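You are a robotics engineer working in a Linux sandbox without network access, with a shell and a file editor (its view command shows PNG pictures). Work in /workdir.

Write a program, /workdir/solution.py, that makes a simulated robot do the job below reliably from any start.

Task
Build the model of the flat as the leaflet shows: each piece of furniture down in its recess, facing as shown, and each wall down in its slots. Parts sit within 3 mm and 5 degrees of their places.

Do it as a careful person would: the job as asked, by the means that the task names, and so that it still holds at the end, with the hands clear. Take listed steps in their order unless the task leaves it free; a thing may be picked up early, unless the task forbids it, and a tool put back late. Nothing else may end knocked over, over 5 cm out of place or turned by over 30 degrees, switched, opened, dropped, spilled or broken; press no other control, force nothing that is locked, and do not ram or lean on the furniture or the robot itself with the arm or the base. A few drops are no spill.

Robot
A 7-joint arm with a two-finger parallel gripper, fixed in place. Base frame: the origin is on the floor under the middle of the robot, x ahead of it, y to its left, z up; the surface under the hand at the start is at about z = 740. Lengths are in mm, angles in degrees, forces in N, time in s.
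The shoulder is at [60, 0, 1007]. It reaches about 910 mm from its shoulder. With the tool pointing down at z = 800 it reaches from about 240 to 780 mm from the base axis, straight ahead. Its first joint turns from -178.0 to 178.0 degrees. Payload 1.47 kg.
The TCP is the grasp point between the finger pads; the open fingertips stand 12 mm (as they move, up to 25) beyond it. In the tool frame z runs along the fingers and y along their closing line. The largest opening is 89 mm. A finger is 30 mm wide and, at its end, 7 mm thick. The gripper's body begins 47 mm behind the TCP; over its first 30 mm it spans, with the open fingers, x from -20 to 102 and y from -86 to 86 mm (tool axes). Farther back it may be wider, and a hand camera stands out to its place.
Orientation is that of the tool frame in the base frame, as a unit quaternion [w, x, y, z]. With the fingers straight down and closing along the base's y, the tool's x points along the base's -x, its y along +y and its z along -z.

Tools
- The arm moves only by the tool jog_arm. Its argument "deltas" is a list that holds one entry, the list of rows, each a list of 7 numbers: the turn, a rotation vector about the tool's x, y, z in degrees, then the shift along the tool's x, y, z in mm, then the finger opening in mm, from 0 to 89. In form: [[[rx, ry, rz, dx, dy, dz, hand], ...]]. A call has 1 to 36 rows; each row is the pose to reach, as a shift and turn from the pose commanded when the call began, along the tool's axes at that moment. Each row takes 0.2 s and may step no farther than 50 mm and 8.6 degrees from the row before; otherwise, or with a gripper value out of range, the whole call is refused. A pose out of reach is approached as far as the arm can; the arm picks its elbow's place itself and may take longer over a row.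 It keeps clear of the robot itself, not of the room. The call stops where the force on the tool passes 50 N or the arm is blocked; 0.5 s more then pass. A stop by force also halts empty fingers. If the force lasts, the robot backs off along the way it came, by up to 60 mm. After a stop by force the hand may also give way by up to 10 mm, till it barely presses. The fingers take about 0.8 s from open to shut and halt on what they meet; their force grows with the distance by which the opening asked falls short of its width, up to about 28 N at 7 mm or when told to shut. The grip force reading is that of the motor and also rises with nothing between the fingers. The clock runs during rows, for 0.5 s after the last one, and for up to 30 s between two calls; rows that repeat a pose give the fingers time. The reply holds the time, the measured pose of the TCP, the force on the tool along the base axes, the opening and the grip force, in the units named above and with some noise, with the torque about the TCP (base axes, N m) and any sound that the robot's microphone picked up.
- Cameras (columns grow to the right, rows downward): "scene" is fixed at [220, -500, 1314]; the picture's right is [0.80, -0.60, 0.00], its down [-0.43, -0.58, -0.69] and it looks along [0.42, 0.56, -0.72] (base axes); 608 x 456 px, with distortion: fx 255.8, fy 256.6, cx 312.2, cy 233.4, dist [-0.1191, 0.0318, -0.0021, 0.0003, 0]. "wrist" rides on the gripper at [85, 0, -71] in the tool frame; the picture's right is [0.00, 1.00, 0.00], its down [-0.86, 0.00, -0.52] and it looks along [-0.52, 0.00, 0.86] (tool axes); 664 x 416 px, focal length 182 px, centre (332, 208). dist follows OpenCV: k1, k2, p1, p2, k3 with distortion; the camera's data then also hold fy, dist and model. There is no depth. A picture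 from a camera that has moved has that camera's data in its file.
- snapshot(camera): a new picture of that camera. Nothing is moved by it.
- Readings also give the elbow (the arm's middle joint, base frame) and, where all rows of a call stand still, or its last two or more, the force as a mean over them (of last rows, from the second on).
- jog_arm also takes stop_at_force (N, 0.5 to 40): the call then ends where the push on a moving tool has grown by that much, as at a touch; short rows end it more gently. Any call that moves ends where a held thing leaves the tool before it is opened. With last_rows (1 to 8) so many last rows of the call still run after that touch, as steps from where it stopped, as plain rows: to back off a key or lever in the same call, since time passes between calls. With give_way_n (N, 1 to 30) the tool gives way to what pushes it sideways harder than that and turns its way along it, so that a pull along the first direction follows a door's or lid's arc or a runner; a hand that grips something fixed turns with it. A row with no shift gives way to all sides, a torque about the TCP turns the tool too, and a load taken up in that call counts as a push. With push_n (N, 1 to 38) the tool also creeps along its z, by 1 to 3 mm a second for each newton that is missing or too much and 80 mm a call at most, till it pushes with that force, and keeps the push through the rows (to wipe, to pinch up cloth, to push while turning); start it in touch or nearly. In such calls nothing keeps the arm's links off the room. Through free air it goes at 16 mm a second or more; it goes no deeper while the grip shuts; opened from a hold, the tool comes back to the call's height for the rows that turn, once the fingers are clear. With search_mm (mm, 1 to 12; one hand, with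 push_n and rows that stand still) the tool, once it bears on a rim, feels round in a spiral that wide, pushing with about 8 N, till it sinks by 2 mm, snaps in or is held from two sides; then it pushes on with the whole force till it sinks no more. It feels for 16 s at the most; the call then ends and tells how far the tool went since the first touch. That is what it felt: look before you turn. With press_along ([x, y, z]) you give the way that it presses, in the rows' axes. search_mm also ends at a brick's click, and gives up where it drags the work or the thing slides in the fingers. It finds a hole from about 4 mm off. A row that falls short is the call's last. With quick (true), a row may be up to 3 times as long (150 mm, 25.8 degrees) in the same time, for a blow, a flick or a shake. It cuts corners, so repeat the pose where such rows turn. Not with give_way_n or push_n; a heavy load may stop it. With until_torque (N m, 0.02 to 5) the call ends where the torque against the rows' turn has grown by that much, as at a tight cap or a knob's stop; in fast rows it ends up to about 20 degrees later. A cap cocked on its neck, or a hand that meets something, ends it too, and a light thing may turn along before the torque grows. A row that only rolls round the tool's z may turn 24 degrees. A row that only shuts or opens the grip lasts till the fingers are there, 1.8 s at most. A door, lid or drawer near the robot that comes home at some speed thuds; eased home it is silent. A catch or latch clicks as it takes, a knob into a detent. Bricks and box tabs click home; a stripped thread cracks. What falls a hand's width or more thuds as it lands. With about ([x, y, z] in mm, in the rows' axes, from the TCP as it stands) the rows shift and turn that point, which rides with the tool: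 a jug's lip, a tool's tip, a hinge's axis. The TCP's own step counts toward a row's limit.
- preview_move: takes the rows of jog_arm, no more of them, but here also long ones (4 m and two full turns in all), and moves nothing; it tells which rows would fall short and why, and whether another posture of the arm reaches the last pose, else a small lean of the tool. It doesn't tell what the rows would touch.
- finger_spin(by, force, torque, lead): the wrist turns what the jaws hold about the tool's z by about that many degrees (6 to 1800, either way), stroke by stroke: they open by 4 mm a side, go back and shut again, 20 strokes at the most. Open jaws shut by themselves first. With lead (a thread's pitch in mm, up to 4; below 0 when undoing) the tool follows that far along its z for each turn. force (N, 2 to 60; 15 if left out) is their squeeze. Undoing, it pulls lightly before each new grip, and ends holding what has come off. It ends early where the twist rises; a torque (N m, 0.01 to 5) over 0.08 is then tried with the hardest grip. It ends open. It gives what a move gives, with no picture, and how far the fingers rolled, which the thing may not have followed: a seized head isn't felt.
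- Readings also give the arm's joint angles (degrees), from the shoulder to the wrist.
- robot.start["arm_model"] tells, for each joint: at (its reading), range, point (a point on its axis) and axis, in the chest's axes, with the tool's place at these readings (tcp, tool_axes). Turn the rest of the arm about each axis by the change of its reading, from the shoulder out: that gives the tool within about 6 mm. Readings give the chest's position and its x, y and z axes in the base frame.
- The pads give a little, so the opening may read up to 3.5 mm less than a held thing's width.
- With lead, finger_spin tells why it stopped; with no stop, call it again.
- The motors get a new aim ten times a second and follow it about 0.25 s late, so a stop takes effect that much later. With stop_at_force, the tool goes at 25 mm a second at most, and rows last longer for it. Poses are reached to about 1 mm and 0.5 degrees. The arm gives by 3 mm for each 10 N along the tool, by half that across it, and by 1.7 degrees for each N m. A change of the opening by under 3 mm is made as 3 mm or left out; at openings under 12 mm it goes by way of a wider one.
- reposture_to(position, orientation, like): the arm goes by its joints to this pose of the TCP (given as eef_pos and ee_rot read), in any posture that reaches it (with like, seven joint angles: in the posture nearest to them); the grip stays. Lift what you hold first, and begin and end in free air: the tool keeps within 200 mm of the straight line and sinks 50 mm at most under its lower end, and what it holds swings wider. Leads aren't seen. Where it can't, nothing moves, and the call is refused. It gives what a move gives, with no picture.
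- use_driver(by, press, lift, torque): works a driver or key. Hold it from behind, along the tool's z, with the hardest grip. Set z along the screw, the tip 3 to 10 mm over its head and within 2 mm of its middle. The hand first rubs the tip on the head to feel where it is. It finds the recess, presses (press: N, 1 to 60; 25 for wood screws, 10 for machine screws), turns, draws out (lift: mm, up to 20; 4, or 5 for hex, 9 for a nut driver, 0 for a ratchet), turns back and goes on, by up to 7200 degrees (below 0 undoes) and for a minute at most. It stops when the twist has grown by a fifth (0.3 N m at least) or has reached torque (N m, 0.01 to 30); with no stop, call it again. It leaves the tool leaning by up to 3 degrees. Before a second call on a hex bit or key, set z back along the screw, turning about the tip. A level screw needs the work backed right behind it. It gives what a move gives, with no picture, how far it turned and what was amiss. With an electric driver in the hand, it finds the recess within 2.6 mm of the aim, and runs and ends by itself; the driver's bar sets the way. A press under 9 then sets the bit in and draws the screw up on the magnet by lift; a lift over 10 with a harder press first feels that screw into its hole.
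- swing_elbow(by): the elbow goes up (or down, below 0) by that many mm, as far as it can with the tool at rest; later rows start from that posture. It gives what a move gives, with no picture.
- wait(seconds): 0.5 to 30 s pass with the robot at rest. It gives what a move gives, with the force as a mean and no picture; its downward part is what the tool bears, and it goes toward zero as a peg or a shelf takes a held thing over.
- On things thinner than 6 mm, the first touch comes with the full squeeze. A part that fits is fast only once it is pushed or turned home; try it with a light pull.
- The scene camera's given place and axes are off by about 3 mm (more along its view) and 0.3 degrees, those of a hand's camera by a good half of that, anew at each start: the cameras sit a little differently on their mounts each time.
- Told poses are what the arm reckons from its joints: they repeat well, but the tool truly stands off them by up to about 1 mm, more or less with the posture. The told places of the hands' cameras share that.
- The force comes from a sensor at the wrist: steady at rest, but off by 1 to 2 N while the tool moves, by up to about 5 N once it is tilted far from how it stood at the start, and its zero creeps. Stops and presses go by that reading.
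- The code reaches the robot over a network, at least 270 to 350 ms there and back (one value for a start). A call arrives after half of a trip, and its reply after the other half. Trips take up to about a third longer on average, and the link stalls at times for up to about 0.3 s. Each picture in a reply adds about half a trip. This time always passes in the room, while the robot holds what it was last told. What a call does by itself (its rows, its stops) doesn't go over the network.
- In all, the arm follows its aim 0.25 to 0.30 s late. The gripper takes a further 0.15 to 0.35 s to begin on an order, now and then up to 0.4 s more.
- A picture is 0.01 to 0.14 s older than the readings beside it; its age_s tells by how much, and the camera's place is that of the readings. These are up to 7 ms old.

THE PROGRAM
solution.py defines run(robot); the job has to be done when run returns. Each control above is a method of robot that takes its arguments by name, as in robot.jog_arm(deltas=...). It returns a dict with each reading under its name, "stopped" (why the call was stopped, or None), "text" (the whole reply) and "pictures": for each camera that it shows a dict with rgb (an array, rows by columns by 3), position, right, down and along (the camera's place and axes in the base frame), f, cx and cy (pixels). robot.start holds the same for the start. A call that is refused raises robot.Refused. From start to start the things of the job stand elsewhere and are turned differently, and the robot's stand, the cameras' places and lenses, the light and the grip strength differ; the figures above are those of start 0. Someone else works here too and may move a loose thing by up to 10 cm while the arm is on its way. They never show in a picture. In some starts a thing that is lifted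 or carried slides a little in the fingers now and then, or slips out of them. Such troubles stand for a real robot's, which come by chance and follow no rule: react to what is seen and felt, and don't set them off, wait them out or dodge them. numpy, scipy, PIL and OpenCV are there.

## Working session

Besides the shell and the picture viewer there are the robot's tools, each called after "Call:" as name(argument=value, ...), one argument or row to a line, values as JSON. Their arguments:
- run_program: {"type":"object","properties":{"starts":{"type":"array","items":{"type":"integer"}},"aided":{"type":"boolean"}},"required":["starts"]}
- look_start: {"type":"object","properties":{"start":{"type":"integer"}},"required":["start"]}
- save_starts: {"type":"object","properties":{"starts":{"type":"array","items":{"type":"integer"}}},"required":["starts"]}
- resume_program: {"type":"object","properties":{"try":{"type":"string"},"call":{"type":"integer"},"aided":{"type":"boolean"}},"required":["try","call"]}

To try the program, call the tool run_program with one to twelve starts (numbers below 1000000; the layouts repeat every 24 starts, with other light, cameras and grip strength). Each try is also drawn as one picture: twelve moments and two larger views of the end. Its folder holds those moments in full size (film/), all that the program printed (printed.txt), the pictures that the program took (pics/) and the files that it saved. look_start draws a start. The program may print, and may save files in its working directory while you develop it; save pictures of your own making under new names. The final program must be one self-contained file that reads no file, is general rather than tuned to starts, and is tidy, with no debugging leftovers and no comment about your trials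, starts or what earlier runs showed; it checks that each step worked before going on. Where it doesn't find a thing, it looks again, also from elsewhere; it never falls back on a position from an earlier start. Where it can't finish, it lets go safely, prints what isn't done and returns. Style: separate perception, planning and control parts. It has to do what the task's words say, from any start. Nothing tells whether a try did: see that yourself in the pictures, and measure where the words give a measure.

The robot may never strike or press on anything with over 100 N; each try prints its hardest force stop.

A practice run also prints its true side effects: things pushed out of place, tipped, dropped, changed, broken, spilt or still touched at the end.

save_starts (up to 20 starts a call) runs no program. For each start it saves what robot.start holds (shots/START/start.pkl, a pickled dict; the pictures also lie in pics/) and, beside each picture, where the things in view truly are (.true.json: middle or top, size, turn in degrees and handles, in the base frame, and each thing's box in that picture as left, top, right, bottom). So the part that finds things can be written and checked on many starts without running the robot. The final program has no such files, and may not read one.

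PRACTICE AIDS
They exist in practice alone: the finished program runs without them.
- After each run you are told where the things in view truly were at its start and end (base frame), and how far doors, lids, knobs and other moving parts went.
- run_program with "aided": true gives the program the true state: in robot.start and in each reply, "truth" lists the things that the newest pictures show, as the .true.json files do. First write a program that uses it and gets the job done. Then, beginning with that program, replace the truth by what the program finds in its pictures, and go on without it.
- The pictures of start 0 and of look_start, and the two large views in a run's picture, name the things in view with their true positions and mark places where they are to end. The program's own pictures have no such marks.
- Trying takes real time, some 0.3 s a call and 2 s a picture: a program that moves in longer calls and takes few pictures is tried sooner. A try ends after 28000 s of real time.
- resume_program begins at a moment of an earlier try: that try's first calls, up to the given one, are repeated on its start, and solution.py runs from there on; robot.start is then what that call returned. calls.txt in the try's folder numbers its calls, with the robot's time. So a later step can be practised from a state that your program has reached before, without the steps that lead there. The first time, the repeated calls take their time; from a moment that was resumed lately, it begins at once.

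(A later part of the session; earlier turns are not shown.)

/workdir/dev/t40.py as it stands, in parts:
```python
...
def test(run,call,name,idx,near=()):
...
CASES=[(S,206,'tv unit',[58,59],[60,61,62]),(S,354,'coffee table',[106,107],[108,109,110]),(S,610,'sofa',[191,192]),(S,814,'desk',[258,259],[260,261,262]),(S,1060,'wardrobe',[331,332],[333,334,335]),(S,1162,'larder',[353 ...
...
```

View /workdir/runs/026_start6/film.png

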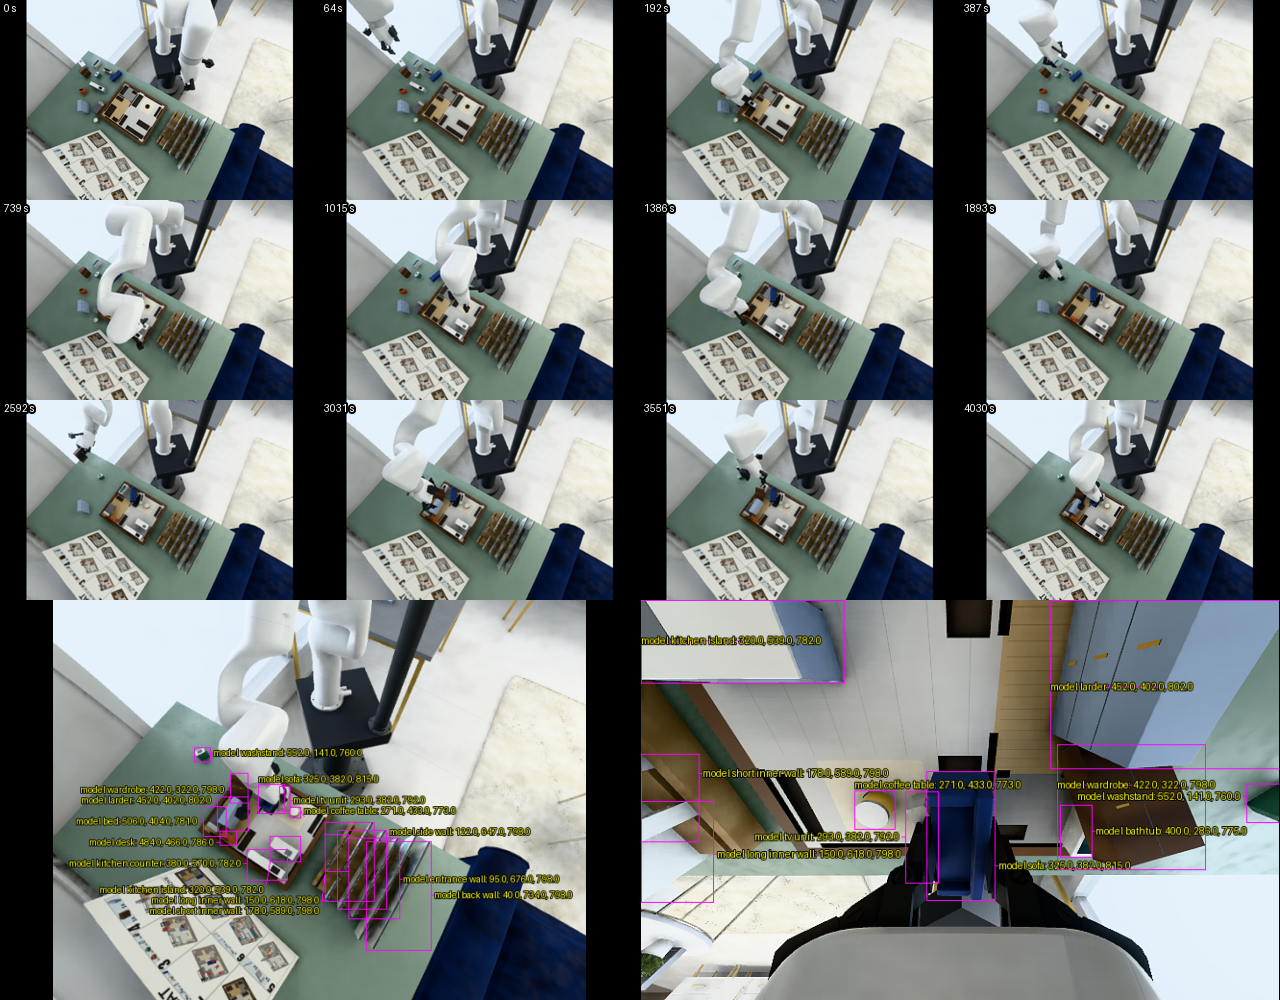

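```bash
cd /workdir && cat dev/t40.py; cat src/b_parts.py; grep -n "@call\|places\|fallen\|view" /tmp/l6 | awk -F: '$1>1150 && $1<1210' | cut -c1-150 | tr '\n' '|'
```

```text
from util import *
import lib
lib.log=lambda *w: print(*[str(x).replace('np.float64','') for x in w])
RR={}
def setup(run,call):
    if run not in RR: RR[run]=Rec(run)
    R=RR[run]; sc,d=state(run,call)
    if sc.flooring is None:
        V=[R.view(i) for i in range(5)]
        for v in V: v.pose=v.told@d['mount']
        sc.flooring=see_flooring(V,sc.table)
    return R,sc
def test(run,call,name,idx,near=()):
    R,sc=setup(run,call); p=BY[name]; V=[R.view(i) for i in idx]
    x,y,_=carry(inverse(sc.table),sc.lost[p][:3,3]); t0=time.time(); print(name)
    O=Evidence(p,V,sc); pts=O.places((x-220,x+220,y-220,y+220),2)
    V+=[R.view(i) for i in near]; pts=pts[1:] if name=='washstand' and run==S else pts
    b=spot_fallen(p,pts[0],V,sc); c=carry(b.pose,p.shape.hull.centres[0])
    print('  =>',round(time.time()-t0),'s',round(b.edges,2),round(b.colours,2),'up',b.pose[2,:3],c)
    v=V[-1]; e=evidence_for(p,set(p.shape.face_colours),v,sc).max(0)[1:-1,1:-1]; v2=copy.copy(v); v2.rgb=np.uint8(np.dstack([np.clip(e,0,1),0*e,np.clip(-e,0,1)])*255)
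    return np.vstack([crop(V[1],[(p.shape,b.pose)],c,50,2,sc.screens()),crop(v,[(p.shape,b.pose)],c,50,2,sc.screens()),crop(v2,[],c,50,2)])
S='025_start4'
CASES=[(S,206,'tv unit',[58,59],[60,61,62]),(S,354,'coffee table',[106,107],[108,109,110]),(S,610,'sofa',[191,192]),(S,814,'desk',[258,259],[260,261,262]),(S,1060,'wardrobe',[331,332],[333,334,335]),(S,1162,'larder',[353,354]),('024_start5',296,'bed',[84,85]),(S,121,'kitchen island',[34,35],[36,37,38]),(S,948,'bathtub',[297,298]),(S,889,'washstand',[280,281])]
if __name__=='__main__':
    cv2.imwrite('/tmp/a.png',np.hstack([test(*CASES[int(k)]) for k in sys.argv[1:]]))


class Drum(Shape):
    """An upright cylinder with a top of another colour."""

    def __init__(self, radius, height, side, top, step=3.0):
        super().__init__([(top, -radius, radius, -radius, radius, 0, height)])
        stave = Boxes.spanning((-0.96 * radius, 0.96 * radius, -radius / 4, radius / 4, 0, height))
        self.blocks = sum((stave.at(turn(z=yaw)) for yaw in range(0, 180, 30)), Boxes())
        angles = spread(0, 2 * np.pi, step / radius)
        ring = np.c_[np.cos(angles), np.sin(angles), 0 * angles]
        self.edge_points = np.r_[radius * ring + height * UP, (radius - 0.4) * ring + 0.5 * UP]
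        self.edge_ways = np.cross(UP, np.r_[ring, ring])
        self.edge_light = np.zeros_like(self.edge_ways)
        lid = self.face_points[self.face_normals[:, 2] > 0]
        lid = lid[np.hypot(lid[:, 0], lid[:, 1]) < radius - 1]
        levels = spread(0, height - 2, step)
        self.face_points = np.concatenate([lid, lid - height * UP] + [radius * ring + z * UP for z in levels])
        self.face_normals = np.concatenate([[UP] * len(lid), [-UP] * len(lid)] + [ring] * len(levels))
        self.face_colours = np.array([top] * len(lid) + [side] * (len(lid) + len(ring) * len(levels)))


def cabinet(colour, length, depth, height, worktop=0.0, more=(), paint=()):
    x, y = length / 2, depth / 2
    blocks = [(colour, -x, x, -y, y, 0, height - worktop)]
    if worktop:
        blocks.append(("white", -x, x, -y, y, height - worktop, height))
    return Shape([*blocks, *more], paint)


class Wall(Shape):
    """A wall from its tabs (x0, x1), its door (x0, x1) and its windows (x0, x1, z0, z1).

    Its top is a dark strip within a thin white rim; the strip's edges are those that show.
    """

    def __init__(self, length, tabs, door=None, windows=()):
        end = length / 2
        spans = [(-end, end, TAB, 100)] if door is None else [
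            (-end, door[0], TAB, 100), (*door, 91, 100), (door[1], end, TAB, 100)]
        spans += [(*tab, 0, TAB) for tab in tabs]
        paint = [("pane", x0, x1, -3, 3, z0, z1) for x0, x1, z0, z1 in windows]
        paint.append(("slate", 0.4 - end, end - 0.4, -2.6, 2.6, 99.5, 100))
        super().__init__([("white", x0, x1, -3, 3, z0, z1) for x0, x1, z0, z1 in spans], paint, step=4.0)
        points, ways = self.edge_points, self.edge_ways
        top = points[:, 2] > 99.9
        keep = np.where(top, (np.abs(points[:, :2]) < [end - 0.1, 2.9]).all(1), ways[:, 1] == 0)
        self.edge_points, self.edge_ways = points[keep], ways[keep]
        self.edge_light = (np.abs(np.cross(UP, ways)) * np.sign(points) * top[:, None])[keep]


@dataclass(eq=False)
class Part:
    """A part of the kit, and where it belongs on the plate."""
    name: str
    shape: Shape
    place: tuple
    turns: tuple = (0,)
    handles: tuple = ()

    @property
    def depth(self):
        """How far it stands in the plate."""
        return TAB if self.is_wall else RECESS_DEPTH

    @property
    def is_wall(self):
        return isinstance(self.shape, Wall)

    @property
    def is_round(self):
        return isinstance(self.shape, Drum)

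    def seats(self):
        """The poses on the plate in which it faces as shown."""
        x, y, yaw = self.place
        return [shift(x, y, -self.depth) @ turn(z=yaw + more) for more in self.turns]


TAB = 12.0
RECESS_DEPTH = 6.3
PARTS = [
    Part("kitchen counter", cabinet("blue", 120, 24, 41.4, 2, paint=[
        ("black", -45, -19, -9, 9, 41, 41.4), ("black", -40, -20, -12, -11, 13, 32)]), (-85, 103, 0)),
    Part("kitchen island", cabinet("blue", 80, 32, 41.4, 2, paint=[
        ("grey", 8, 28, -12, 4, 41, 41.4)]), (-105, 40, 180)),
    Part("tv unit", cabinet("pale", 70, 16, 24, more=[("black", -23.5, 23.5, 2, 5, 25, 50)]),
         (-137, -75, 90)),
    Part("coffee table", Drum(14, 23, "yellow", "white"), (-65, -70, 0), tuple(range(0, 360, 15))),
    Part("sofa", cabinet("navy", 88, 34, 23.5, more=[
        ("navy", -44, 44, 8, 17, 23.5, 33.3), ("navy", -44, -36.5, -17, 8, 23.5, 30.2),
        ("navy", 36.5, 44, -17, 8, 23.5, 30.2)]), (10, -69, -90)),
    Part("desk", cabinet("orange", 38, 22, 34, more=[("black", -11, 11, 4, 7, 34.3, 49.5)]),
         (62, 104, 0)),
    Part("washstand", cabinet("green", 34, 20, 39.4, 2, paint=[("grey", -9, 9, -6, 6, 39, 39.4)]),
         (60, -105, 180), handles=((-8.5, 31), (8.5, 31))),
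    Part("bathtub", Shape([
        ("white", -33, 33, -15, 15, 0, 16.5), ("white", -33, 33, -15, -11, 16.5, 28),
        ("white", -33, 33, 11, 15, 16.5, 28), ("white", -33, -29, -11, 11, 16.5, 28),
        ("white", 29, 33, -11, 11, 16.5, 28)], [("teal", -29.2, 29.2, -11.2, 11.2, 15.5, 27.8)]),
         (130, -82, 90), (0, 180)),
    Part("bed", cabinet("oak", 46, 80, 20, more=[
        ("oak", -23, 23, 37, 40, 20, 40), ("grey", -21.5, 21.5, -38.5, 20.5, 20, 27),
        ("white", -21.5, 21.5, 20.5, 35, 20, 26)]), (122, 75, 0)),
    Part("wardrobe", cabinet("brown", 52, 24, 82), (119, -20, 180), handles=((-13, 46.5), (13, 46.5))),
    Part("larder", cabinet("blue", 70, 24, 86), (15, 80, -90),
         handles=((-23.3, 46), (0, 46), (23.3, 46))),
    Part("long inner wall", Wall(238, [(-107, -8), (46, 107)], door=(2, 36)), (35, 0, 90)),
    Part("short inner wall", Wall(110, [(-53, -43), (1, 47)], door=(-39, -7)), (94, -40, 0)),
    Part("side wall", Wall(238, [(-100, 100)], windows=[(-24, 24, 58, 86)]), (153, 0, 90), (0, 180)),
    Part("entrance wall", Wall(238, [(-107, -36), (24, 107)], door=(-28, 16)), (-153, 0, 90)),
    Part("balcony wall", Wall(312, [(-140, -5), (30, 120)], windows=[(-136, 15, 22, 90)]), (0, -123, 0)),
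    Part("back wall", Wall(312, [(-130, 130)], windows=[(-106, -54, 58, 90), (54, 106, 58, 90)]),
         (0, 123, 0), (0, 180)),
]
FURNITURE = [part for part in PARTS if not part.is_wall]
WALLS = [part for part in PARTS if part.is_wall]
RACK_LIFT, RACK_DEPTH = 8.0, 24.0
RACK_ROWS = [(110, 100), (238, 60), (238, 20), (238, -20), (312, -60), (312, -100)]
RACK = Shape([("walnut", -108, 108, -120, 120, -RACK_LIFT, RACK_DEPTH)], step=6.0)
LEAFLET = Shape([("white", -210, 210, 2, 6, 5, 305)], step=12.0)
LEAFLET_LEAN = turn(x=-30)
LEAFLET_BULK = (Boxes.spanning((-212, 212, -2, 30, -4, 310)).at(LEAFLET_LEAN)
                + Boxes.spanning((-212, 212, 75, 170, 0, 130)))
1155: @call 1401 cpu 427 wall 2621|1156: view 405|1157: view 406|1158: places [((.61), 442.0, 385.0, 772.0), ((.27), 287.0, 378.0, 802.0)]|1159: view 407|1160: view 408|1161: view 409|1162: fallen .36 .55 .66 86|1163: fallen .4 .56 .64 85|1164: view 410|1165: view 411|1166: view 412|1167: fallen .23 .2 .14 113|1168: fallen .25 .2 .14 111|1169: view 413|1170: view 414|1171: view 415|1172: view 416|1173: view 417|1174: view 418|1175: view 419|1176: view 420|1177: places [((.82), 441.0, 384.0, 782.0), ((.18), 346.0, 557.0, 802.0)]|1178: view 421|1179: view 422|1180: view 423|1181: fallen .43 .56 .65 89|1182: fallen .46 .56 .65 90|1183: view 424|1184: view 425|1185: view 426|1186: fallen .59 .2 .04 89|1187: fallen .58 .2 .04 89|1188: view 427|1189: view 428|1190: view 429|1191: view 430|1192: view 431|1193: view 432|1194: view 433|1195: view 434|1196: places [((.87), 441.0, 384.0, 782.0), ((.22), 343.0, 561.0, 797.0)]|1197: view 435|1198: view 436|1199: view 437|1200: fallen .44 .56 .63 90|1201: fallen .45 .56 .64 91|1202: view 438|1203: view 439|1204: view 440|1205: fallen .6 .19 .04 89|1206: fallen .61 .19 .04 89|1209: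 @call 1514 cpu 487 wall 2818|
```

```bash
cd /workdir && cat src/c_vision.py src/d_finding.py
```

```text
# ======================================================================================
# Perception: pictures, and poses from edges
# ======================================================================================

class View:
    """A picture with its camera. A wrist picture also knows the hand that stands in it."""

    def __init__(self, picture):
        self.rgb = np.asarray(picture["rgb"], np.uint8)
        self.light = (self.rgb / np.float32(255)) ** 2.2
        self.told = shift(*picture["position"])
        axes = np.array([picture["right"], picture["down"], picture["along"]], float).T
        self.told[:3, :3] = Rotation.from_matrix(axes).as_matrix()
        self.pose = self.told
        self.focal = np.array([picture["f"], picture.get("fy", picture["f"])], float)
        self.centre = np.array([picture["cx"], picture["cy"]], float) - 0.5
        self.distortion = np.array(picture.get("dist", np.zeros(5)), float)
        self.tool, self.hand, self.tones = None, Boxes(), None

    def put_on_hand(self, opening, mount):
        self.tool, self.pose = self.told @ inverse(CAMERA), self.told @ mount
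        self.hand = hand_outline(opening).at(self.tool)

    @property
    def eye(self):
        return self.pose[:3, 3]

    def project(self, points):
        """The pixels of these points; far outside the picture for those behind the camera."""
        local = (points - self.eye) @ self.pose[:3, :3]
        ahead = local[..., 2] > 0.3 * np.linalg.norm(local, axis=-1)
        flat = local[..., :2] / np.where(ahead, local[..., 2], 1e9)[..., None]
        if self.distortion.any():
            k1, k2, p1, p2, k3 = self.distortion
            x, y = flat[..., 0], flat[..., 1]
            r2 = x * x + y * y
            gain = 1 + r2 * (k1 + r2 * (k2 + r2 * k3))
            flat = np.stack([x * gain + 2 * p1 * x * y + p2 * (r2 + 2 * x * x),
                             y * gain + 2 * p2 * x * y + p1 * (r2 + 2 * y * y)], -1)
        return np.where(ahead[..., None], flat * self.focal + self.centre, -1e4)

    def frames(self, pixels, margin=2):
        size = np.array(self.rgb.shape[1::-1])
        return ((pixels > margin) & (pixels < size - 1 - margin)).all(-1)

    def sees(self, points, screens):
        """Which points lie in the picture, hidden neither by the screens nor by the hand."""
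        seen = self.frames(self.project(points))
        seen[seen] = ~(screens + self.hand).hide(points[seen], self.eye)
        return seen

    def rays(self, step=1):
        """The lines of sight of a wrist picture's pixels."""
        height, width = self.rgb.shape[:2]
        pixels = np.stack(np.meshgrid(spread(0, width, step), spread(0, height, step)), -1) - 0.5
        return np.dstack([(pixels - self.centre) / self.focal, np.ones(pixels.shape[:2])]) @ self.pose[:3, :3].T

    def covered(self, boxes):
        """1 for the pixels that the boxes cover, else 0."""
        rays = self.rays(4)
        hidden = boxes.hide(self.eye + 2000 * rays.reshape(-1, 3), self.eye)
        return cv2.resize(np.float32(hidden).reshape(rays.shape[:2]), self.rgb.shape[1::-1])

    def meets(self, frame, height):
        """Where in the frame each pixel's line of sight meets a level plane."""
        eye, rays = carry(inverse(frame), self.eye), self.rays() @ frame[:3, :3]
        return eye[:2] + rays[..., :2] * (height - eye[2]) / np.minimum(rays[..., 2:], -1e-3)


def read_pixels(image, pixels):
    """The image's values at these pixels, in between them too."""
    pixels = np.asarray(pixels, np.float32)
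    if pixels.ndim == 2:
        return read_pixels(image, pixels[:, None])[:, 0]
    return cv2.remap(image, pixels[..., 0], pixels[..., 1], cv2.INTER_LINEAR,
                     borderMode=cv2.BORDER_REPLICATE)


@dataclass
class Fit:
    """A pose that was fitted to edges: how many were in view and what share of them agree."""
    pose: np.ndarray
    count: int = 0
    share: float = 0.0


def find_edges(view, shape, pose, screens, window):
    """Looks across each visible edge of the shape for the edge in the picture.

    Gives which edge points are in view, their pixel normals, the pixels found and their weights.
    """
    points = carry(pose, shape.edge_points)
    seen = view.sees(points, screens + shape.blocks.grown(-0.05).at(pose))
    points, axes = points[seen], pose[:3, :3].T
    pixels = view.project(points)
    along = view.project(points + 0.1 * shape.edge_ways[seen] @ axes) - pixels
    stretch = np.linalg.norm(along, axis=1) / 0.1
    along = unit(along)
    normals = along[:, ::-1] * [1, -1]
    if not len(points):
        return seen, normals, pixels, np.zeros(0)
    offsets = np.arange(-2 * window - 4, 2 * window + 5) / 2
    lines = pixels[:, None] + offsets[:, None] * normals[:, None]
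    profile = sum(read_pixels(view.light, lines + k * along[:, None]) for k in (-1, 0, 1)) / 3
    slope = 2 * ndimage.gaussian_filter1d(profile, 1.0, axis=1, order=1, mode="nearest")
    lighter = view.project(points + 0.1 * shape.edge_light[seen] @ axes) - pixels
    sign = np.sign((lighter * normals).sum(1))[:, None]
    strength = np.where(sign == 0, np.sqrt((slope ** 2).mean(2)), sign * slope.mean(2))
    inner = strength[:, 1:-1]
    peaks = (inner >= strength[:, :-2]) & (inner > strength[:, 2:]) & (inner > 0)
    peaks &= np.abs(offsets[1:-1]) <= window
    contrast = np.abs(strength) * 116 / (profile.mean(2) + 0.003) ** 0.55
    appeal = peaks * np.sqrt(contrast[:, 1:-1]) * np.exp(-0.5 * (offsets[1:-1] / window) ** 2)
    best, rows = appeal.argmax(1) + 1, np.arange(len(points))
    before, top, after = (strength[rows, best + k] for k in (-1, 0, 1))
    found = offsets[best] + 0.25 * (before - after) / np.minimum(before - 2 * top + after, -1e-9)
    weights = peaks.any(1) * np.minimum(1, stretch / 0.8) / (1 + 36 / (contrast[rows, best] ** 2 + 1e-3))
    return seen, normals, pixels + found[:, None] * normals, weights


def tally(shape, pose, views, screens):
    """How many of the shape's edge points the views bear out, less those that they don't."""
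    weights = np.concatenate([find_edges(view, shape, pose, screens, 1)[3] for view in views])
    return 2 * (weights > 0.15).sum() - len(weights)


def as_seen(shape, pose, view, screens):
    """The shape with just those edge points that the view bears out, each moved to where it shows."""
    seen, _, pixels, weights = find_edges(view, shape, pose, screens, 1.5)
    depths = carry(inverse(view.pose) @ pose, shape.edge_points[seen])[:, 2:]
    points = np.c_[(pixels - view.centre) / view.focal * depths, depths]
    shape, clear = copy.copy(shape), weights > 0.3
    shape.edge_points = carry(inverse(pose) @ view.pose, points[clear])
    shape.edge_ways, shape.edge_light = shape.edge_ways[seen][clear], shape.edge_light[seen][clear]
    shape.blocks = shape.blocks.grown(-1.5)
    return shape


def fit_pose(shape, pose, views, slack, screens=Boxes(), windows=(5, 3, 2, 1.5), frame=None):
    """Moves the shape until its edges lie on those in the pictures.

    `slack` tells how far it may be expected to turn about and shift along the axes of `frame`,
    which is its own unless given.
    """
    frame = pose if frame is None else frame
    about = inverse(pose) @ frame
    stiffness = 1 / np.maximum(slack, 1e-3) ** 2
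    nudges = [about @ twist(step) @ inverse(about) for step in 0.01 * np.eye(6)]
    for window in windows:
        found = [find_edges(view, shape, pose, screens, window) for view in views]
        weights = np.concatenate([edges[3] for edges in found])
        if len(weights) < 6:
            return Fit(pose)

        def misses(trial):
            return np.concatenate([((view.project(carry(trial, shape.edge_points[seen])) - pixels) * normals).sum(1)
                                   for view, (seen, normals, pixels, _) in zip(views, found)])

        for _ in range(3):
            miss = misses(pose)
            slopes = np.array([misses(pose @ nudge) - miss for nudge in nudges]).T / 0.01
            trust = weights / (1 + (miss / (0.3 * window)) ** 2) ** 2
            normal = slopes.T @ (slopes * trust[:, None]) + np.diag(stiffness)
            pull = slopes.T @ (trust * miss) + stiffness * untwist(inverse(frame) @ pose @ about)
            pose = pose @ about @ twist(-np.linalg.solve(normal, pull)) @ inverse(about)
    agree = (np.abs(misses(pose)) < 0.8) & (weights > 0.15)
    return Fit(twist(untwist(pose)), len(weights), float(agree.mean()))


def find_plate(view, height):
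    """The plate's rough pose and how well it matches, from its pattern of recesses."""
    cell, half = 5.0, 46
    xs, ys = np.arange(-400, 1100, cell), np.arange(-1000, 1000, cell)
    pixels = view.project(np.stack([*np.meshgrid(xs, ys), np.full((len(ys), len(xs)), height)], -1))
    grey = cv2.GaussianBlur(view.rgb.mean(2).astype(np.float32), (0, 0), 0.8)
    ground = np.where(view.frames(pixels), read_pixels(grey, pixels), np.float32(grey.mean()))
    fine = np.arange(-half * cell, half * cell + 1)
    pattern = cv2.GaussianBlur(PLATE.brightness(*np.meshgrid(fine, fine)), (0, 0), cell / 2)
    x, y = np.meshgrid(fine[::int(cell)], fine[::int(cell)])
    best = (-1.0, None)
    for yaw in range(0, 360, 3):
        local = np.stack([x, y], -1) @ turn(z=yaw)[:2, :2]
        mask = (np.abs(local) < np.divide(PLATE_SIZE[:2], 2)).all(2).astype(np.float32)
        kernel = read_pixels(pattern, local + half * cell)
        kernel = (kernel - kernel[mask > 0].mean()) * mask
        energy = cv2.filter2D(ground ** 2, -1, mask) - cv2.filter2D(ground, -1, mask) ** 2 / mask.sum()
        match = (cv2.filter2D(ground, -1, kernel / np.linalg.norm(kernel))
                 / np.sqrt(np.maximum(energy, 0) + 25 * mask.sum()))
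        row, column = np.unravel_index(match.argmax(), match.shape)
        if match[row, column] > best[0]:
            best = (float(match[row, column]), shift(xs[column], ys[row], height) @ turn(z=yaw))
    return best


def calibrate_mount(views, sightings, height=None):
    """How the wrist camera truly sits on its mount, and the plate's pose.

    Each sighting is the plate's pose in the frame of that view's camera; `height` is that of
    the plate's top where it has been felt.
    """
    first = level(views[0].told @ sightings[0])

    def unpack(numbers):
        return twist(numbers[:6]), first @ shift(*numbers[6:9]) @ turn(z=numbers[9])

    def misses(numbers):
        mount, plate = unpack(numbers)
        rows = [untwist(inverse(plate) @ view.told @ mount @ sighting) / np.repeat([0.06, 0.4], 3)
                for view, sighting in zip(views, sightings)]
        rows.append(numbers[:6] / np.repeat([0.25, 2.0], 3))
        rows.append([0.0 if height is None else (plate[2, 3] - height) / 0.3])
        return np.concatenate(rows)

    return unpack(least_squares(misses, np.zeros(10), loss="soft_l1").x)


# ======================================================================================
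# Perception: finding things by their colours
# ======================================================================================

# A tone is log(red / green), log(blue / green) and log(brightness), counted from the table's.
PALETTE = {
    "table": ((0.0, 0.0, 0.0), (0.08, 0.08, 0.8)),
    "shadow": ((-0.15, -0.14, -1.0), (0.11, 0.11, 1.0)),
    "white": ((0.4, 0.23, 1.6), (0.1, 0.1, 0.45)),
    "pale": ((0.4, 0.22, 1.0), (0.1, 0.1, 0.45)),
    "grey": ((0.44, 0.38, -0.1), (0.1, 0.12, 0.5)),
    "slate": ((0.38, 0.29, -1.0), (0.13, 0.13, 0.5)),
    "black": ((0.42, 0.28, -2.2), (0.2, 0.2, 0.9)),
    "blue": ((0.05, 0.6, 0.9), (0.13, 0.11, 0.5)),
    "pane": ((0.0, 0.38, 0.8), (0.11, 0.1, 0.6)),
    "teal": ((-0.6, 0.46, -0.4), (0.25, 0.1, 0.8)),
    "navy": ((-0.2, 1.6, -1.5), (0.3, 0.4, 0.7)),
    "green": ((-1.0, -0.3, -1.2), (0.4, 0.17, 0.7)),
    "yellow": ((0.62, -1.45, -0.3), (0.22, 0.6, 0.8)),
    "oak": ((0.85, -0.7, 0.0), (0.15, 0.4, 0.8)),
    "walnut": ((1.0, -0.8, -1.6), (0.18, 0.45, 1.2)),
    "brown": ((1.17, -0.53, -1.1), (0.18, 0.28, 0.6)),
    "orange": ((1.9, -1.05, -0.6), (0.25, 0.3, 0.6)),
}
CELL = 3.0


def tones_of(light):
    logs = np.log(light + 0.004)
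    return np.stack([logs[..., 0] - logs[..., 1], logs[..., 2] - logs[..., 1], logs.mean(-1)], -1)


def table_tone(view, plate):
    """The table's tone, taken from all round the plate."""
    x, y = np.meshgrid(spread(-230, 230, 6), spread(-200, 200, 6))
    around = (np.abs(x) > PLATE_SIZE[0] / 2 + 10) | (np.abs(y) > PLATE_SIZE[1] / 2 + 10)
    points = carry(plate, np.c_[x[around], y[around], np.full(around.sum(), -PLATE_SIZE[2])])
    points = points[view.sees(points, PLATE.hull.at(plate))]
    return np.median(tones_of(read_pixels(view.light, view.project(points))), axis=0)


def balance(view, reference):
    """Gives the view its tones. Returns the table's tone in it, or the old one without table."""
    tones = tones_of(view.light)
    table = tones[::3, ::3][np.abs(tones[::3, ::3, :2] - reference[:2]).max(2) < 0.12]
    own = np.median(table, axis=0) if len(table) > 600 else reference
    view.tones = tones - own.astype(np.float32)
    return np.r_[reference[:2], own[2]]


def likeness(tones, colour, shaded=False):
    """How well these tones go with the colour, from 0 to 1. Shade dims by much or little."""
    mean, width = np.array(PALETTE[colour], np.float32)
    if shaded:
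        mean[2], width[2] = mean[2] - 1.2, 1.3
    miss = (tones - mean) / width
    if colour in ("slate", "black"):
        miss[..., 2] = np.maximum(miss[..., 2], 0)
    return 1 / (1 + (miss ** 2).sum(-1) ** 2 / 50)


def colour_match(shape, pose, views, screens):
    """How well the shape's faces have their colours, and how many pixels tell."""
    points = carry(pose, shape.face_points)
    normals = shape.face_normals @ pose[:3, :3].T
    screens = screens + shape.blocks.grown(-0.05).at(pose)
    total = pixels = 0.0
    for view in views:
        rays = view.eye - points
        area = (rays * normals).sum(1) / np.linalg.norm(rays, axis=1) ** 3 * (3 * view.focal[0]) ** 2
        seen = area > 0
        seen[seen] = view.sees(points[seen], screens)
        if not seen.any():
            continue
        tones, area = read_pixels(view.tones, view.project(points[seen])), area[seen]
        colours, shaded = shape.face_colours[seen], normals[seen, 2] < 0.5
        for colour, side in set(zip(colours, shaded)):
            these = (colours == colour) & (shaded == side)
            total += likeness(tones[these], colour, side) @ area[these]
        pixels += area.sum()
    return total / max(pixels, 1e-6), pixels


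class Ground:
    """What several views show on level planes over a piece of the table."""

    def __init__(self, views, frame, area, screens):
        self.views, self.frame, self.screens, self.planes, self.maps = views, frame, screens, {}, {}
        self.xs, self.ys = np.arange(*area[:2], CELL), np.arange(*area[2:], CELL)

    def _plane(self, height):
        if height not in self.planes:
            x, y = np.meshgrid(self.xs, self.ys)
            points = carry(self.frame, np.stack([x, y, np.full_like(x, height)], -1))
            coarse = cv2.resize(points, None, fx=0.25, fy=0.25, interpolation=cv2.INTER_AREA)
            self.planes = {height: []}
            for view in self.views:
                rays = view.eye - coarse
                weight = rays[..., 2] ** 2 / np.linalg.norm(rays / 100, axis=2) ** 5 / 1e4
                weight *= view.sees(coarse.reshape(-1, 3), self.screens).reshape(weight.shape)
                weight = cv2.erode(cv2.resize(weight.astype(np.float32), x.shape[::-1]), np.ones((3, 3)))
                tones = read_pixels(view.tones, view.project(points))
                self.planes[height].append((tones, 1 - likeness(tones, "table"), weight))
        return self.planes[height]

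    def map(self, colour, height):
        """How much of this colour the views see at each place of a plane."""
        if (colour, height) not in self.maps:
            plane = self._plane(height)
            total = sum(likeness(tones, colour) * covered * weight for tones, covered, weight in plane)
            self.maps[colour, height] = total / (sum(weight for _, _, weight in plane) + 1e-3)
        return self.maps[colour, height]

    def pose(self, row, column, height, yaw):
        return self.frame @ shift(self.xs[column], self.ys[row], height) @ turn(z=yaw)


def top_layers(shape):
    """The upright shape from above: for each height and colour a mask, at 1 mm a pixel.

    The rim round the chief layer counts against it.
    """
    bare = shape.face_normals[:, 2] > 0.5
    bare[bare] = ~shape.blocks.grown(-0.05).hide(shape.face_points[bare], 1e5 * UP)
    points, colours = shape.face_points[bare], shape.face_colours[bare]
    half = int(CELL * np.ceil((np.hypot(*points[:, :2].T).max() + 10) / CELL))
    layers, heights = {}, np.round(points[:, 2] / 4) * 4
    for height, colour in sorted(set(zip(heights, colours))):
        mask = np.zeros((2 * half + 1,) * 2, np.float32)
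        x, y = np.round(points[(heights == height) & (colours == colour), :2] + half).astype(int).T
        mask[y, x] = 1
        layers[height, colour] = cv2.dilate(mask, np.ones((3, 3)))
    whole = sum(layers.values())
    inner, outer = (cv2.dilate(whole, cv2.getStructuringElement(cv2.MORPH_ELLIPSE, (size, size))) > 0
                    for size in (5, 15))
    chief = max(layers, key=lambda key: layers[key].sum())
    layers = {key: mask / whole.sum() for key, mask in layers.items()}
    layers[chief] -= 0.6 * (outer & ~inner) / np.float32((outer & ~inner).sum())
    return layers, half


def search(shape, ground, floor, solids, count):
    """The likeliest poses, clear of the solids, of a shape that stands on a floor."""
    layers, half = top_layers(shape)
    maps = {key: ground.map(key[1], floor + key[0]) for key in layers}
    size, yaws = int(2 * half / CELL) + 1, spread(0, 360, min(15, 300 / half))
    best = np.full((len(ground.ys), len(ground.xs)), -1.0, np.float32)
    best_yaw = np.zeros_like(best)
    for yaw in yaws:
        warp = cv2.getRotationMatrix2D((half, half), -yaw, 1 / CELL)
        warp[:, 2] += half / CELL - half
        match = sum(cv2.filter2D(maps[key], -1, CELL ** 2 * cv2.warpAffine(
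            cv2.blur(mask, (3, 3)), warp, (size, size)), borderType=cv2.BORDER_REPLICATE)
            for key, mask in layers.items())
        best_yaw[match > best] = yaw
        best = np.maximum(best, match)
    poses, (x, y) = [], np.meshgrid(ground.xs, ground.ys)
    best[(x < TABLE_AREA[0] + 8) | (x > TABLE_AREA[1] - 8) | (y < TABLE_AREA[2] + 8)] = -1
    for _ in range(5 * count):
        row, column = np.unravel_index(best.argmax(), best.shape)
        if best[row, column] < 0.1 or len(poses) == count:
            break
        local = np.stack([x - x[row, column], y - y[row, column]], -1) @ turn(z=best_yaw[row, column])[:2, :2]
        best[(np.abs(local) < shape.size[:2] / 2 + 8).all(2)] = -1
        pose = ground.pose(row, column, floor, best_yaw[row, column])
        if shape.hull.at(pose).gap(solids, 1) > -5:
            poses.append(pose)
    return poses


@dataclass
class Sighting:
    """Where a part seems to be, how well its edges and colours agree, and how much shows."""
    pose: np.ndarray
    edges: float
    colours: float
    pixels: float

    @property
    def score(self):
        return (self.edges + self.colours) / 2

    @property
    def merit(self):
        """A score that neither edges nor colours alone can earn."""
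        return self.edges * self.colours


# How freely a thing may turn about and shift along its level axes and the vertical.
STANDING, RESTING = (0.01, 0.01, 5, 5, 5, 0.01), (0.01, 0.01, 5, 5, 5, 0.3)
NEARLY, PROPPED, TOPPLED = (1, 1, 5, 5, 5, 1), (5, 5, 5, 5, 5, 5), (15, 15, 15, 10, 10, 10)


def examine(shape, pose, views, screens, slack=RESTING, windows=(4, 3, 2, 1.5)):
    """Fits a shape near this pose, and tells how well it goes with the pictures."""
    frame = shift(*carry(pose, shape.hull.centres[0])) @ turn(z=heading(pose))
    fit = fit_pose(shape, pose, views, slack, screens, windows, frame)
    return Sighting(fit.pose, fit.share, *colour_match(shape, fit.pose, views, screens))


def find_leaflet(views, plate):
    """The pose of the leaflet's foot, from where its paper ends and the table begins."""
    x, z = spread(-205, 205, 16), spread(5, 130, 16)
    foot, sides = np.c_[x, 0 * x, 0 * x], np.r_[np.c_[0 * z + 210, 0 * z, z], np.c_[0 * z - 210, 0 * z, z]]
    outward = np.sign(sides) * [7, 0, 0]
    paper = carry(LEAFLET_LEAN, np.r_[foot + 7 * UP, sides - outward])
    table = np.r_[foot - [0, 7, 0], carry(LEAFLET_LEAN, sides + outward)]
    points, signs = np.r_[paper, table], np.repeat([-1, 1], len(paper))
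    places = np.array(list(itertools.product(np.arange(-300, 301, 8), np.arange(150, 400, 6), [-PLATE_SIZE[2]])))
    greens = [likeness(view.tones, "table") * (1 - view.covered(view.hand)) for view in views]
    best = (-np.inf, None)
    for yaw in np.arange(-30, 31, 2):
        trial = carry(plate, places[:, None] + carry(turn(z=yaw), points))
        match = sum(read_pixels(np.pad(green, 1), view.project(trial) + 1) @ signs
                    for view, green in zip(views, greens))
        if match.max() > best[0]:
            best = (match.max(), plate @ shift(*places[match.argmax()]) @ turn(z=yaw))
    return best[1]
```

```bash
cd /workdir && cat > dev/t41.py <<'E'
from t40 import *
CASES+= [('026_start6',202,'tv unit',[58,59],[60,61,62]),('026_start6',1401,'larder',[405,406],[407,408,409])]
if __name__=='__main__':
    cv2.imwrite('/tmp/a.png',cv2.resize(np.hstack([test(*CASES[int(k)]) for k in sys.argv[1:]]),None,fx=1.5,fy=1.5))
E
python3 dev/t41.py 10 11; cat dev/views.py; grep -n "@call" /tmp/l6 | sed -n 8,12p
```

```text
tv unit
   places [((0.49), 308.0, 365.0, 762.0), ((0.17), 354.0, 559.0, 762.0)]
   fallen 0.3501683501683502 0.7479119944534908 0.24198983465420826 97
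   fallen 0.3747927031509121 0.7479292318541738 0.25791490681486595 97
  => 8 s 0.37 0.75 up [ 0.01  0.99 -0.12] [312.57 371.55 768.86]
larder
   places [((0.61), 442.0, 385.0, 772.0), ((0.27), 287.0, 378.0, 802.0)]
   fallen 0.36379613356766255 0.5528709425550598 0.6613922414210122 86
   fallen 0.3951734539969834 0.5575040084823657 0.6437675713685508 85
  => 8 s 0.4 0.56 up [-0.05  0.99  0.09] [468.38 386.92 784.82]
import sys; sys.path.insert(0,'/workdir/dev')
from util import *
ims=[];R={}
for a in sys.argv[1:]:
    run,idx=a.split(':')
    r=R.setdefault(run,Rec(run))
    for i in idx.split(','):
        im=r.view(int(i)).rgb[:,:,::-1].copy(); cv2.putText(im,i,(4,16),0,.6,(0,0,255),2); ims.append(im)
c=2 if len(ims)<=4 else 3
while len(ims)%c: ims.append(ims[0]*0)
cv2.imwrite('/tmp/a.png',np.vstack([np.hstack(ims[k:k+c]) for k in range(0,len(ims),c)]))
189: @call 225 cpu 90 wall 434
243: @call 334 cpu 149 wall 656
297: @call 441 cpu 209 wall 880
313: @call 460 cpu 210 wall 920
345: @call 502 cpu 225 wall 1013
```

View /tmp/a.png

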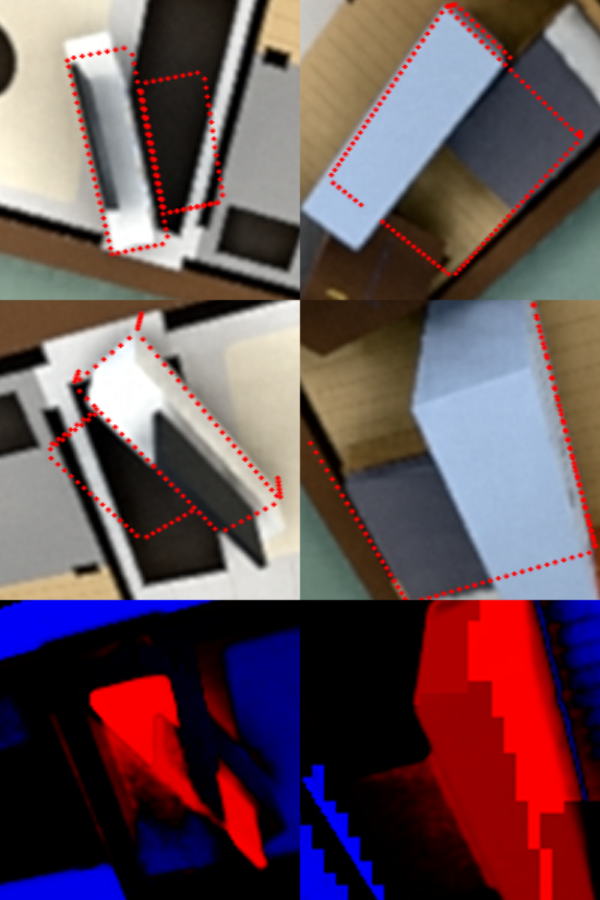

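```bash
cd /workdir && cat src/a_geometry.py | sed -n 1,175p; cat dev/sub.py
```

```text
"""Builds the model flat: furniture into its recesses, then the walls into their slots.

Parts: geometry, the kit (what the leaflet shows), perception, planning, control, the job.
Lengths are in mm, angles in degrees, forces in N. Poses are 4 x 4 matrices.
"""
import copy
import itertools
from collections import Counter
from dataclasses import dataclass, field, replace

import cv2
import numpy as np
from scipy import ndimage
from scipy.optimize import least_squares, linear_sum_assignment
from scipy.spatial.transform import Rotation

# ======================================================================================
# Geometry
# ======================================================================================

UP = np.array([0.0, 0.0, 1.0])


def shift(x=0.0, y=0.0, z=0.0):
    pose = np.eye(4)
    pose[:3, 3] = x, y, z
    return pose


def turn(x=0.0, y=0.0, z=0.0):
    """The pose that turns by this rotation vector."""
    pose = np.eye(4)
    pose[:3, :3] = cv2.Rodrigues(np.radians([float(x), float(y), float(z)]))[0]
    return pose


def twist(step):
    """The pose for a rotation vector and a shift, given as six numbers."""
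    return shift(*step[3:]) @ turn(*step[:3])


def untwist(pose):
    return np.r_[Rotation.from_matrix(pose[:3, :3]).as_rotvec(degrees=True), pose[:3, 3]]


def inverse(pose):
    return np.linalg.inv(pose)


def carry(pose, points):
    return np.asarray(points, float) @ pose[:3, :3].T + pose[:3, 3]


def heading(pose):
    return float(np.degrees(np.arctan2(pose[1, 0], pose[0, 0])))


def lean(pose):
    """The angle between the pose's z axis and the vertical."""
    return float(np.degrees(np.arccos(np.clip(pose[2, 2], -1, 1))))


def level(pose, z=None):
    """The upright pose nearest to this one, if wanted at another height."""
    return shift(pose[0, 3], pose[1, 3], pose[2, 3] if z is None else z) @ turn(z=heading(pose))


def apart(a, b):
    """The distance and the angle between two poses."""
    step = untwist(inverse(a) @ b)
    return float(np.linalg.norm(step[3:])), float(np.linalg.norm(step[:3]))


def between(a, b, part):
    return a @ twist(untwist(inverse(a) @ b) * part)


def spun(shape, pose, yaw):
    """The shape's pose turned about the vertical through its middle."""
    middle = carry(pose, shape.hull.centres[0])
    return shift(*middle) @ turn(z=yaw) @ shift(*-middle) @ pose


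def resting(shape, way):
    """The shape turned in this way, with its middle over the origin and its underside at z = 0."""
    corners = carry(way, shape.hull.corners())
    return shift(*-corners.mean(0)[:2], -corners[:, 2].min()) @ way


def displacement(shape, a, b):
    """How far the shape's corners move at the most, from one pose to the other."""
    corners = shape.hull.corners()
    return float(np.linalg.norm(carry(a, corners) - carry(b, corners), axis=1).max())


def unit(vectors):
    return vectors / np.maximum(np.linalg.norm(vectors, axis=-1, keepdims=True), 1e-9)


def wrap(angle):
    return (angle + 180) % 360 - 180


def raised(pose, by):
    return shift(z=by) @ pose


def spread(low, high, step):
    """Evenly spaced numbers between two ends, about a step apart."""
    count = max(1, int(round((high - low) / step)))
    return low + (np.arange(count) + 0.5) * (high - low) / count


class Boxes:
    """A set of oriented boxes, for lines of sight and for clearances."""

    def __init__(self, axes=(), centres=(), halves=()):
        self.axes = np.reshape(axes, (-1, 3, 3)).astype(float)
        self.centres = np.reshape(centres, (-1, 3)).astype(float)
        self.halves = np.reshape(halves, (-1, 3)).astype(float)

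    @classmethod
    def spanning(cls, *spans):
        """Boxes along the axes, each given as x0, x1, y0, y1, z0, z1."""
        spans = np.reshape(spans, (-1, 3, 2)).astype(float)
        return cls([np.eye(3)] * len(spans), spans.mean(2), np.abs(np.diff(spans)[..., 0]) / 2)

    def __len__(self):
        return len(self.centres)

    def __add__(self, other):
        return Boxes(np.r_[self.axes, other.axes], np.r_[self.centres, other.centres],
                     np.r_[self.halves, other.halves])

    def at(self, pose):
        return Boxes(pose[:3, :3] @ self.axes, carry(pose, self.centres), self.halves)

    def grown(self, margin):
        return Boxes(self.axes, self.centres, np.maximum(self.halves + margin, 0.01))

    def corners(self):
        signs = np.array(list(itertools.product((-1, 1), repeat=3)))
        reach = np.einsum("bij,bkj->bki", self.axes, self.halves[:, None] * signs)
        return (self.centres[:, None] + reach).reshape(-1, 3)

    def hide(self, points, eye):
        """Which of the points can't be seen from the eye."""
        if not len(self) or not len(points):
            return np.zeros(len(points), bool)
        start = np.einsum("bi,bij->bj", eye - self.centres, self.axes)[:, None]
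        way = (points - eye) @ self.axes
        way = np.where(np.abs(way) < 1e-9, 1e-9, way)
        middle, reach = -start / way, self.halves[:, None] / np.abs(way)
        enter, leave = (middle - reach).max(2), (middle + reach).min(2)
        return ((enter < leave) & (leave > 0) & (enter < 1)).any(0)

    def gap(self, other, far=60.0):
        """The clearance to other boxes, at most `far`; below zero where they overlap."""
        if not len(self) or not len(other):
            return far
        offset = other.centres[None] - self.centres[:, None]
        radii = np.linalg.norm(self.halves, axis=1)[:, None] + np.linalg.norm(other.halves, axis=1)
        i, j = np.nonzero(np.linalg.norm(offset, axis=2) - radii < far)
        if not len(i):
            return far
        a, b = self.axes[i].transpose(0, 2, 1), other.axes[j].transpose(0, 2, 1)
        crossed = np.cross(a[:, :, None], b[:, None]).reshape(-1, 9, 3)
        ways = unit(np.concatenate([a, b, crossed], 1))
        extent = (np.abs(ways @ self.axes[i]) @ self.halves[i][..., None]
                  + np.abs(ways @ other.axes[j]) @ other.halves[j][..., None])[..., 0]
        gaps = np.abs(ways @ offset[i, j][..., None])[..., 0] - extent
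        gaps[np.linalg.norm(ways, axis=2) < 0.5] = -np.inf
        return float(min(far, gaps.max(1).min()))
def sub(f,*pairs):
    s=open(f).read()
    for a,b in zip(pairs[::2],pairs[1::2]):
        assert s.count(a)>=1,(f,a); s=s.replace(a,b)
    open(f,'w').write(s)
```

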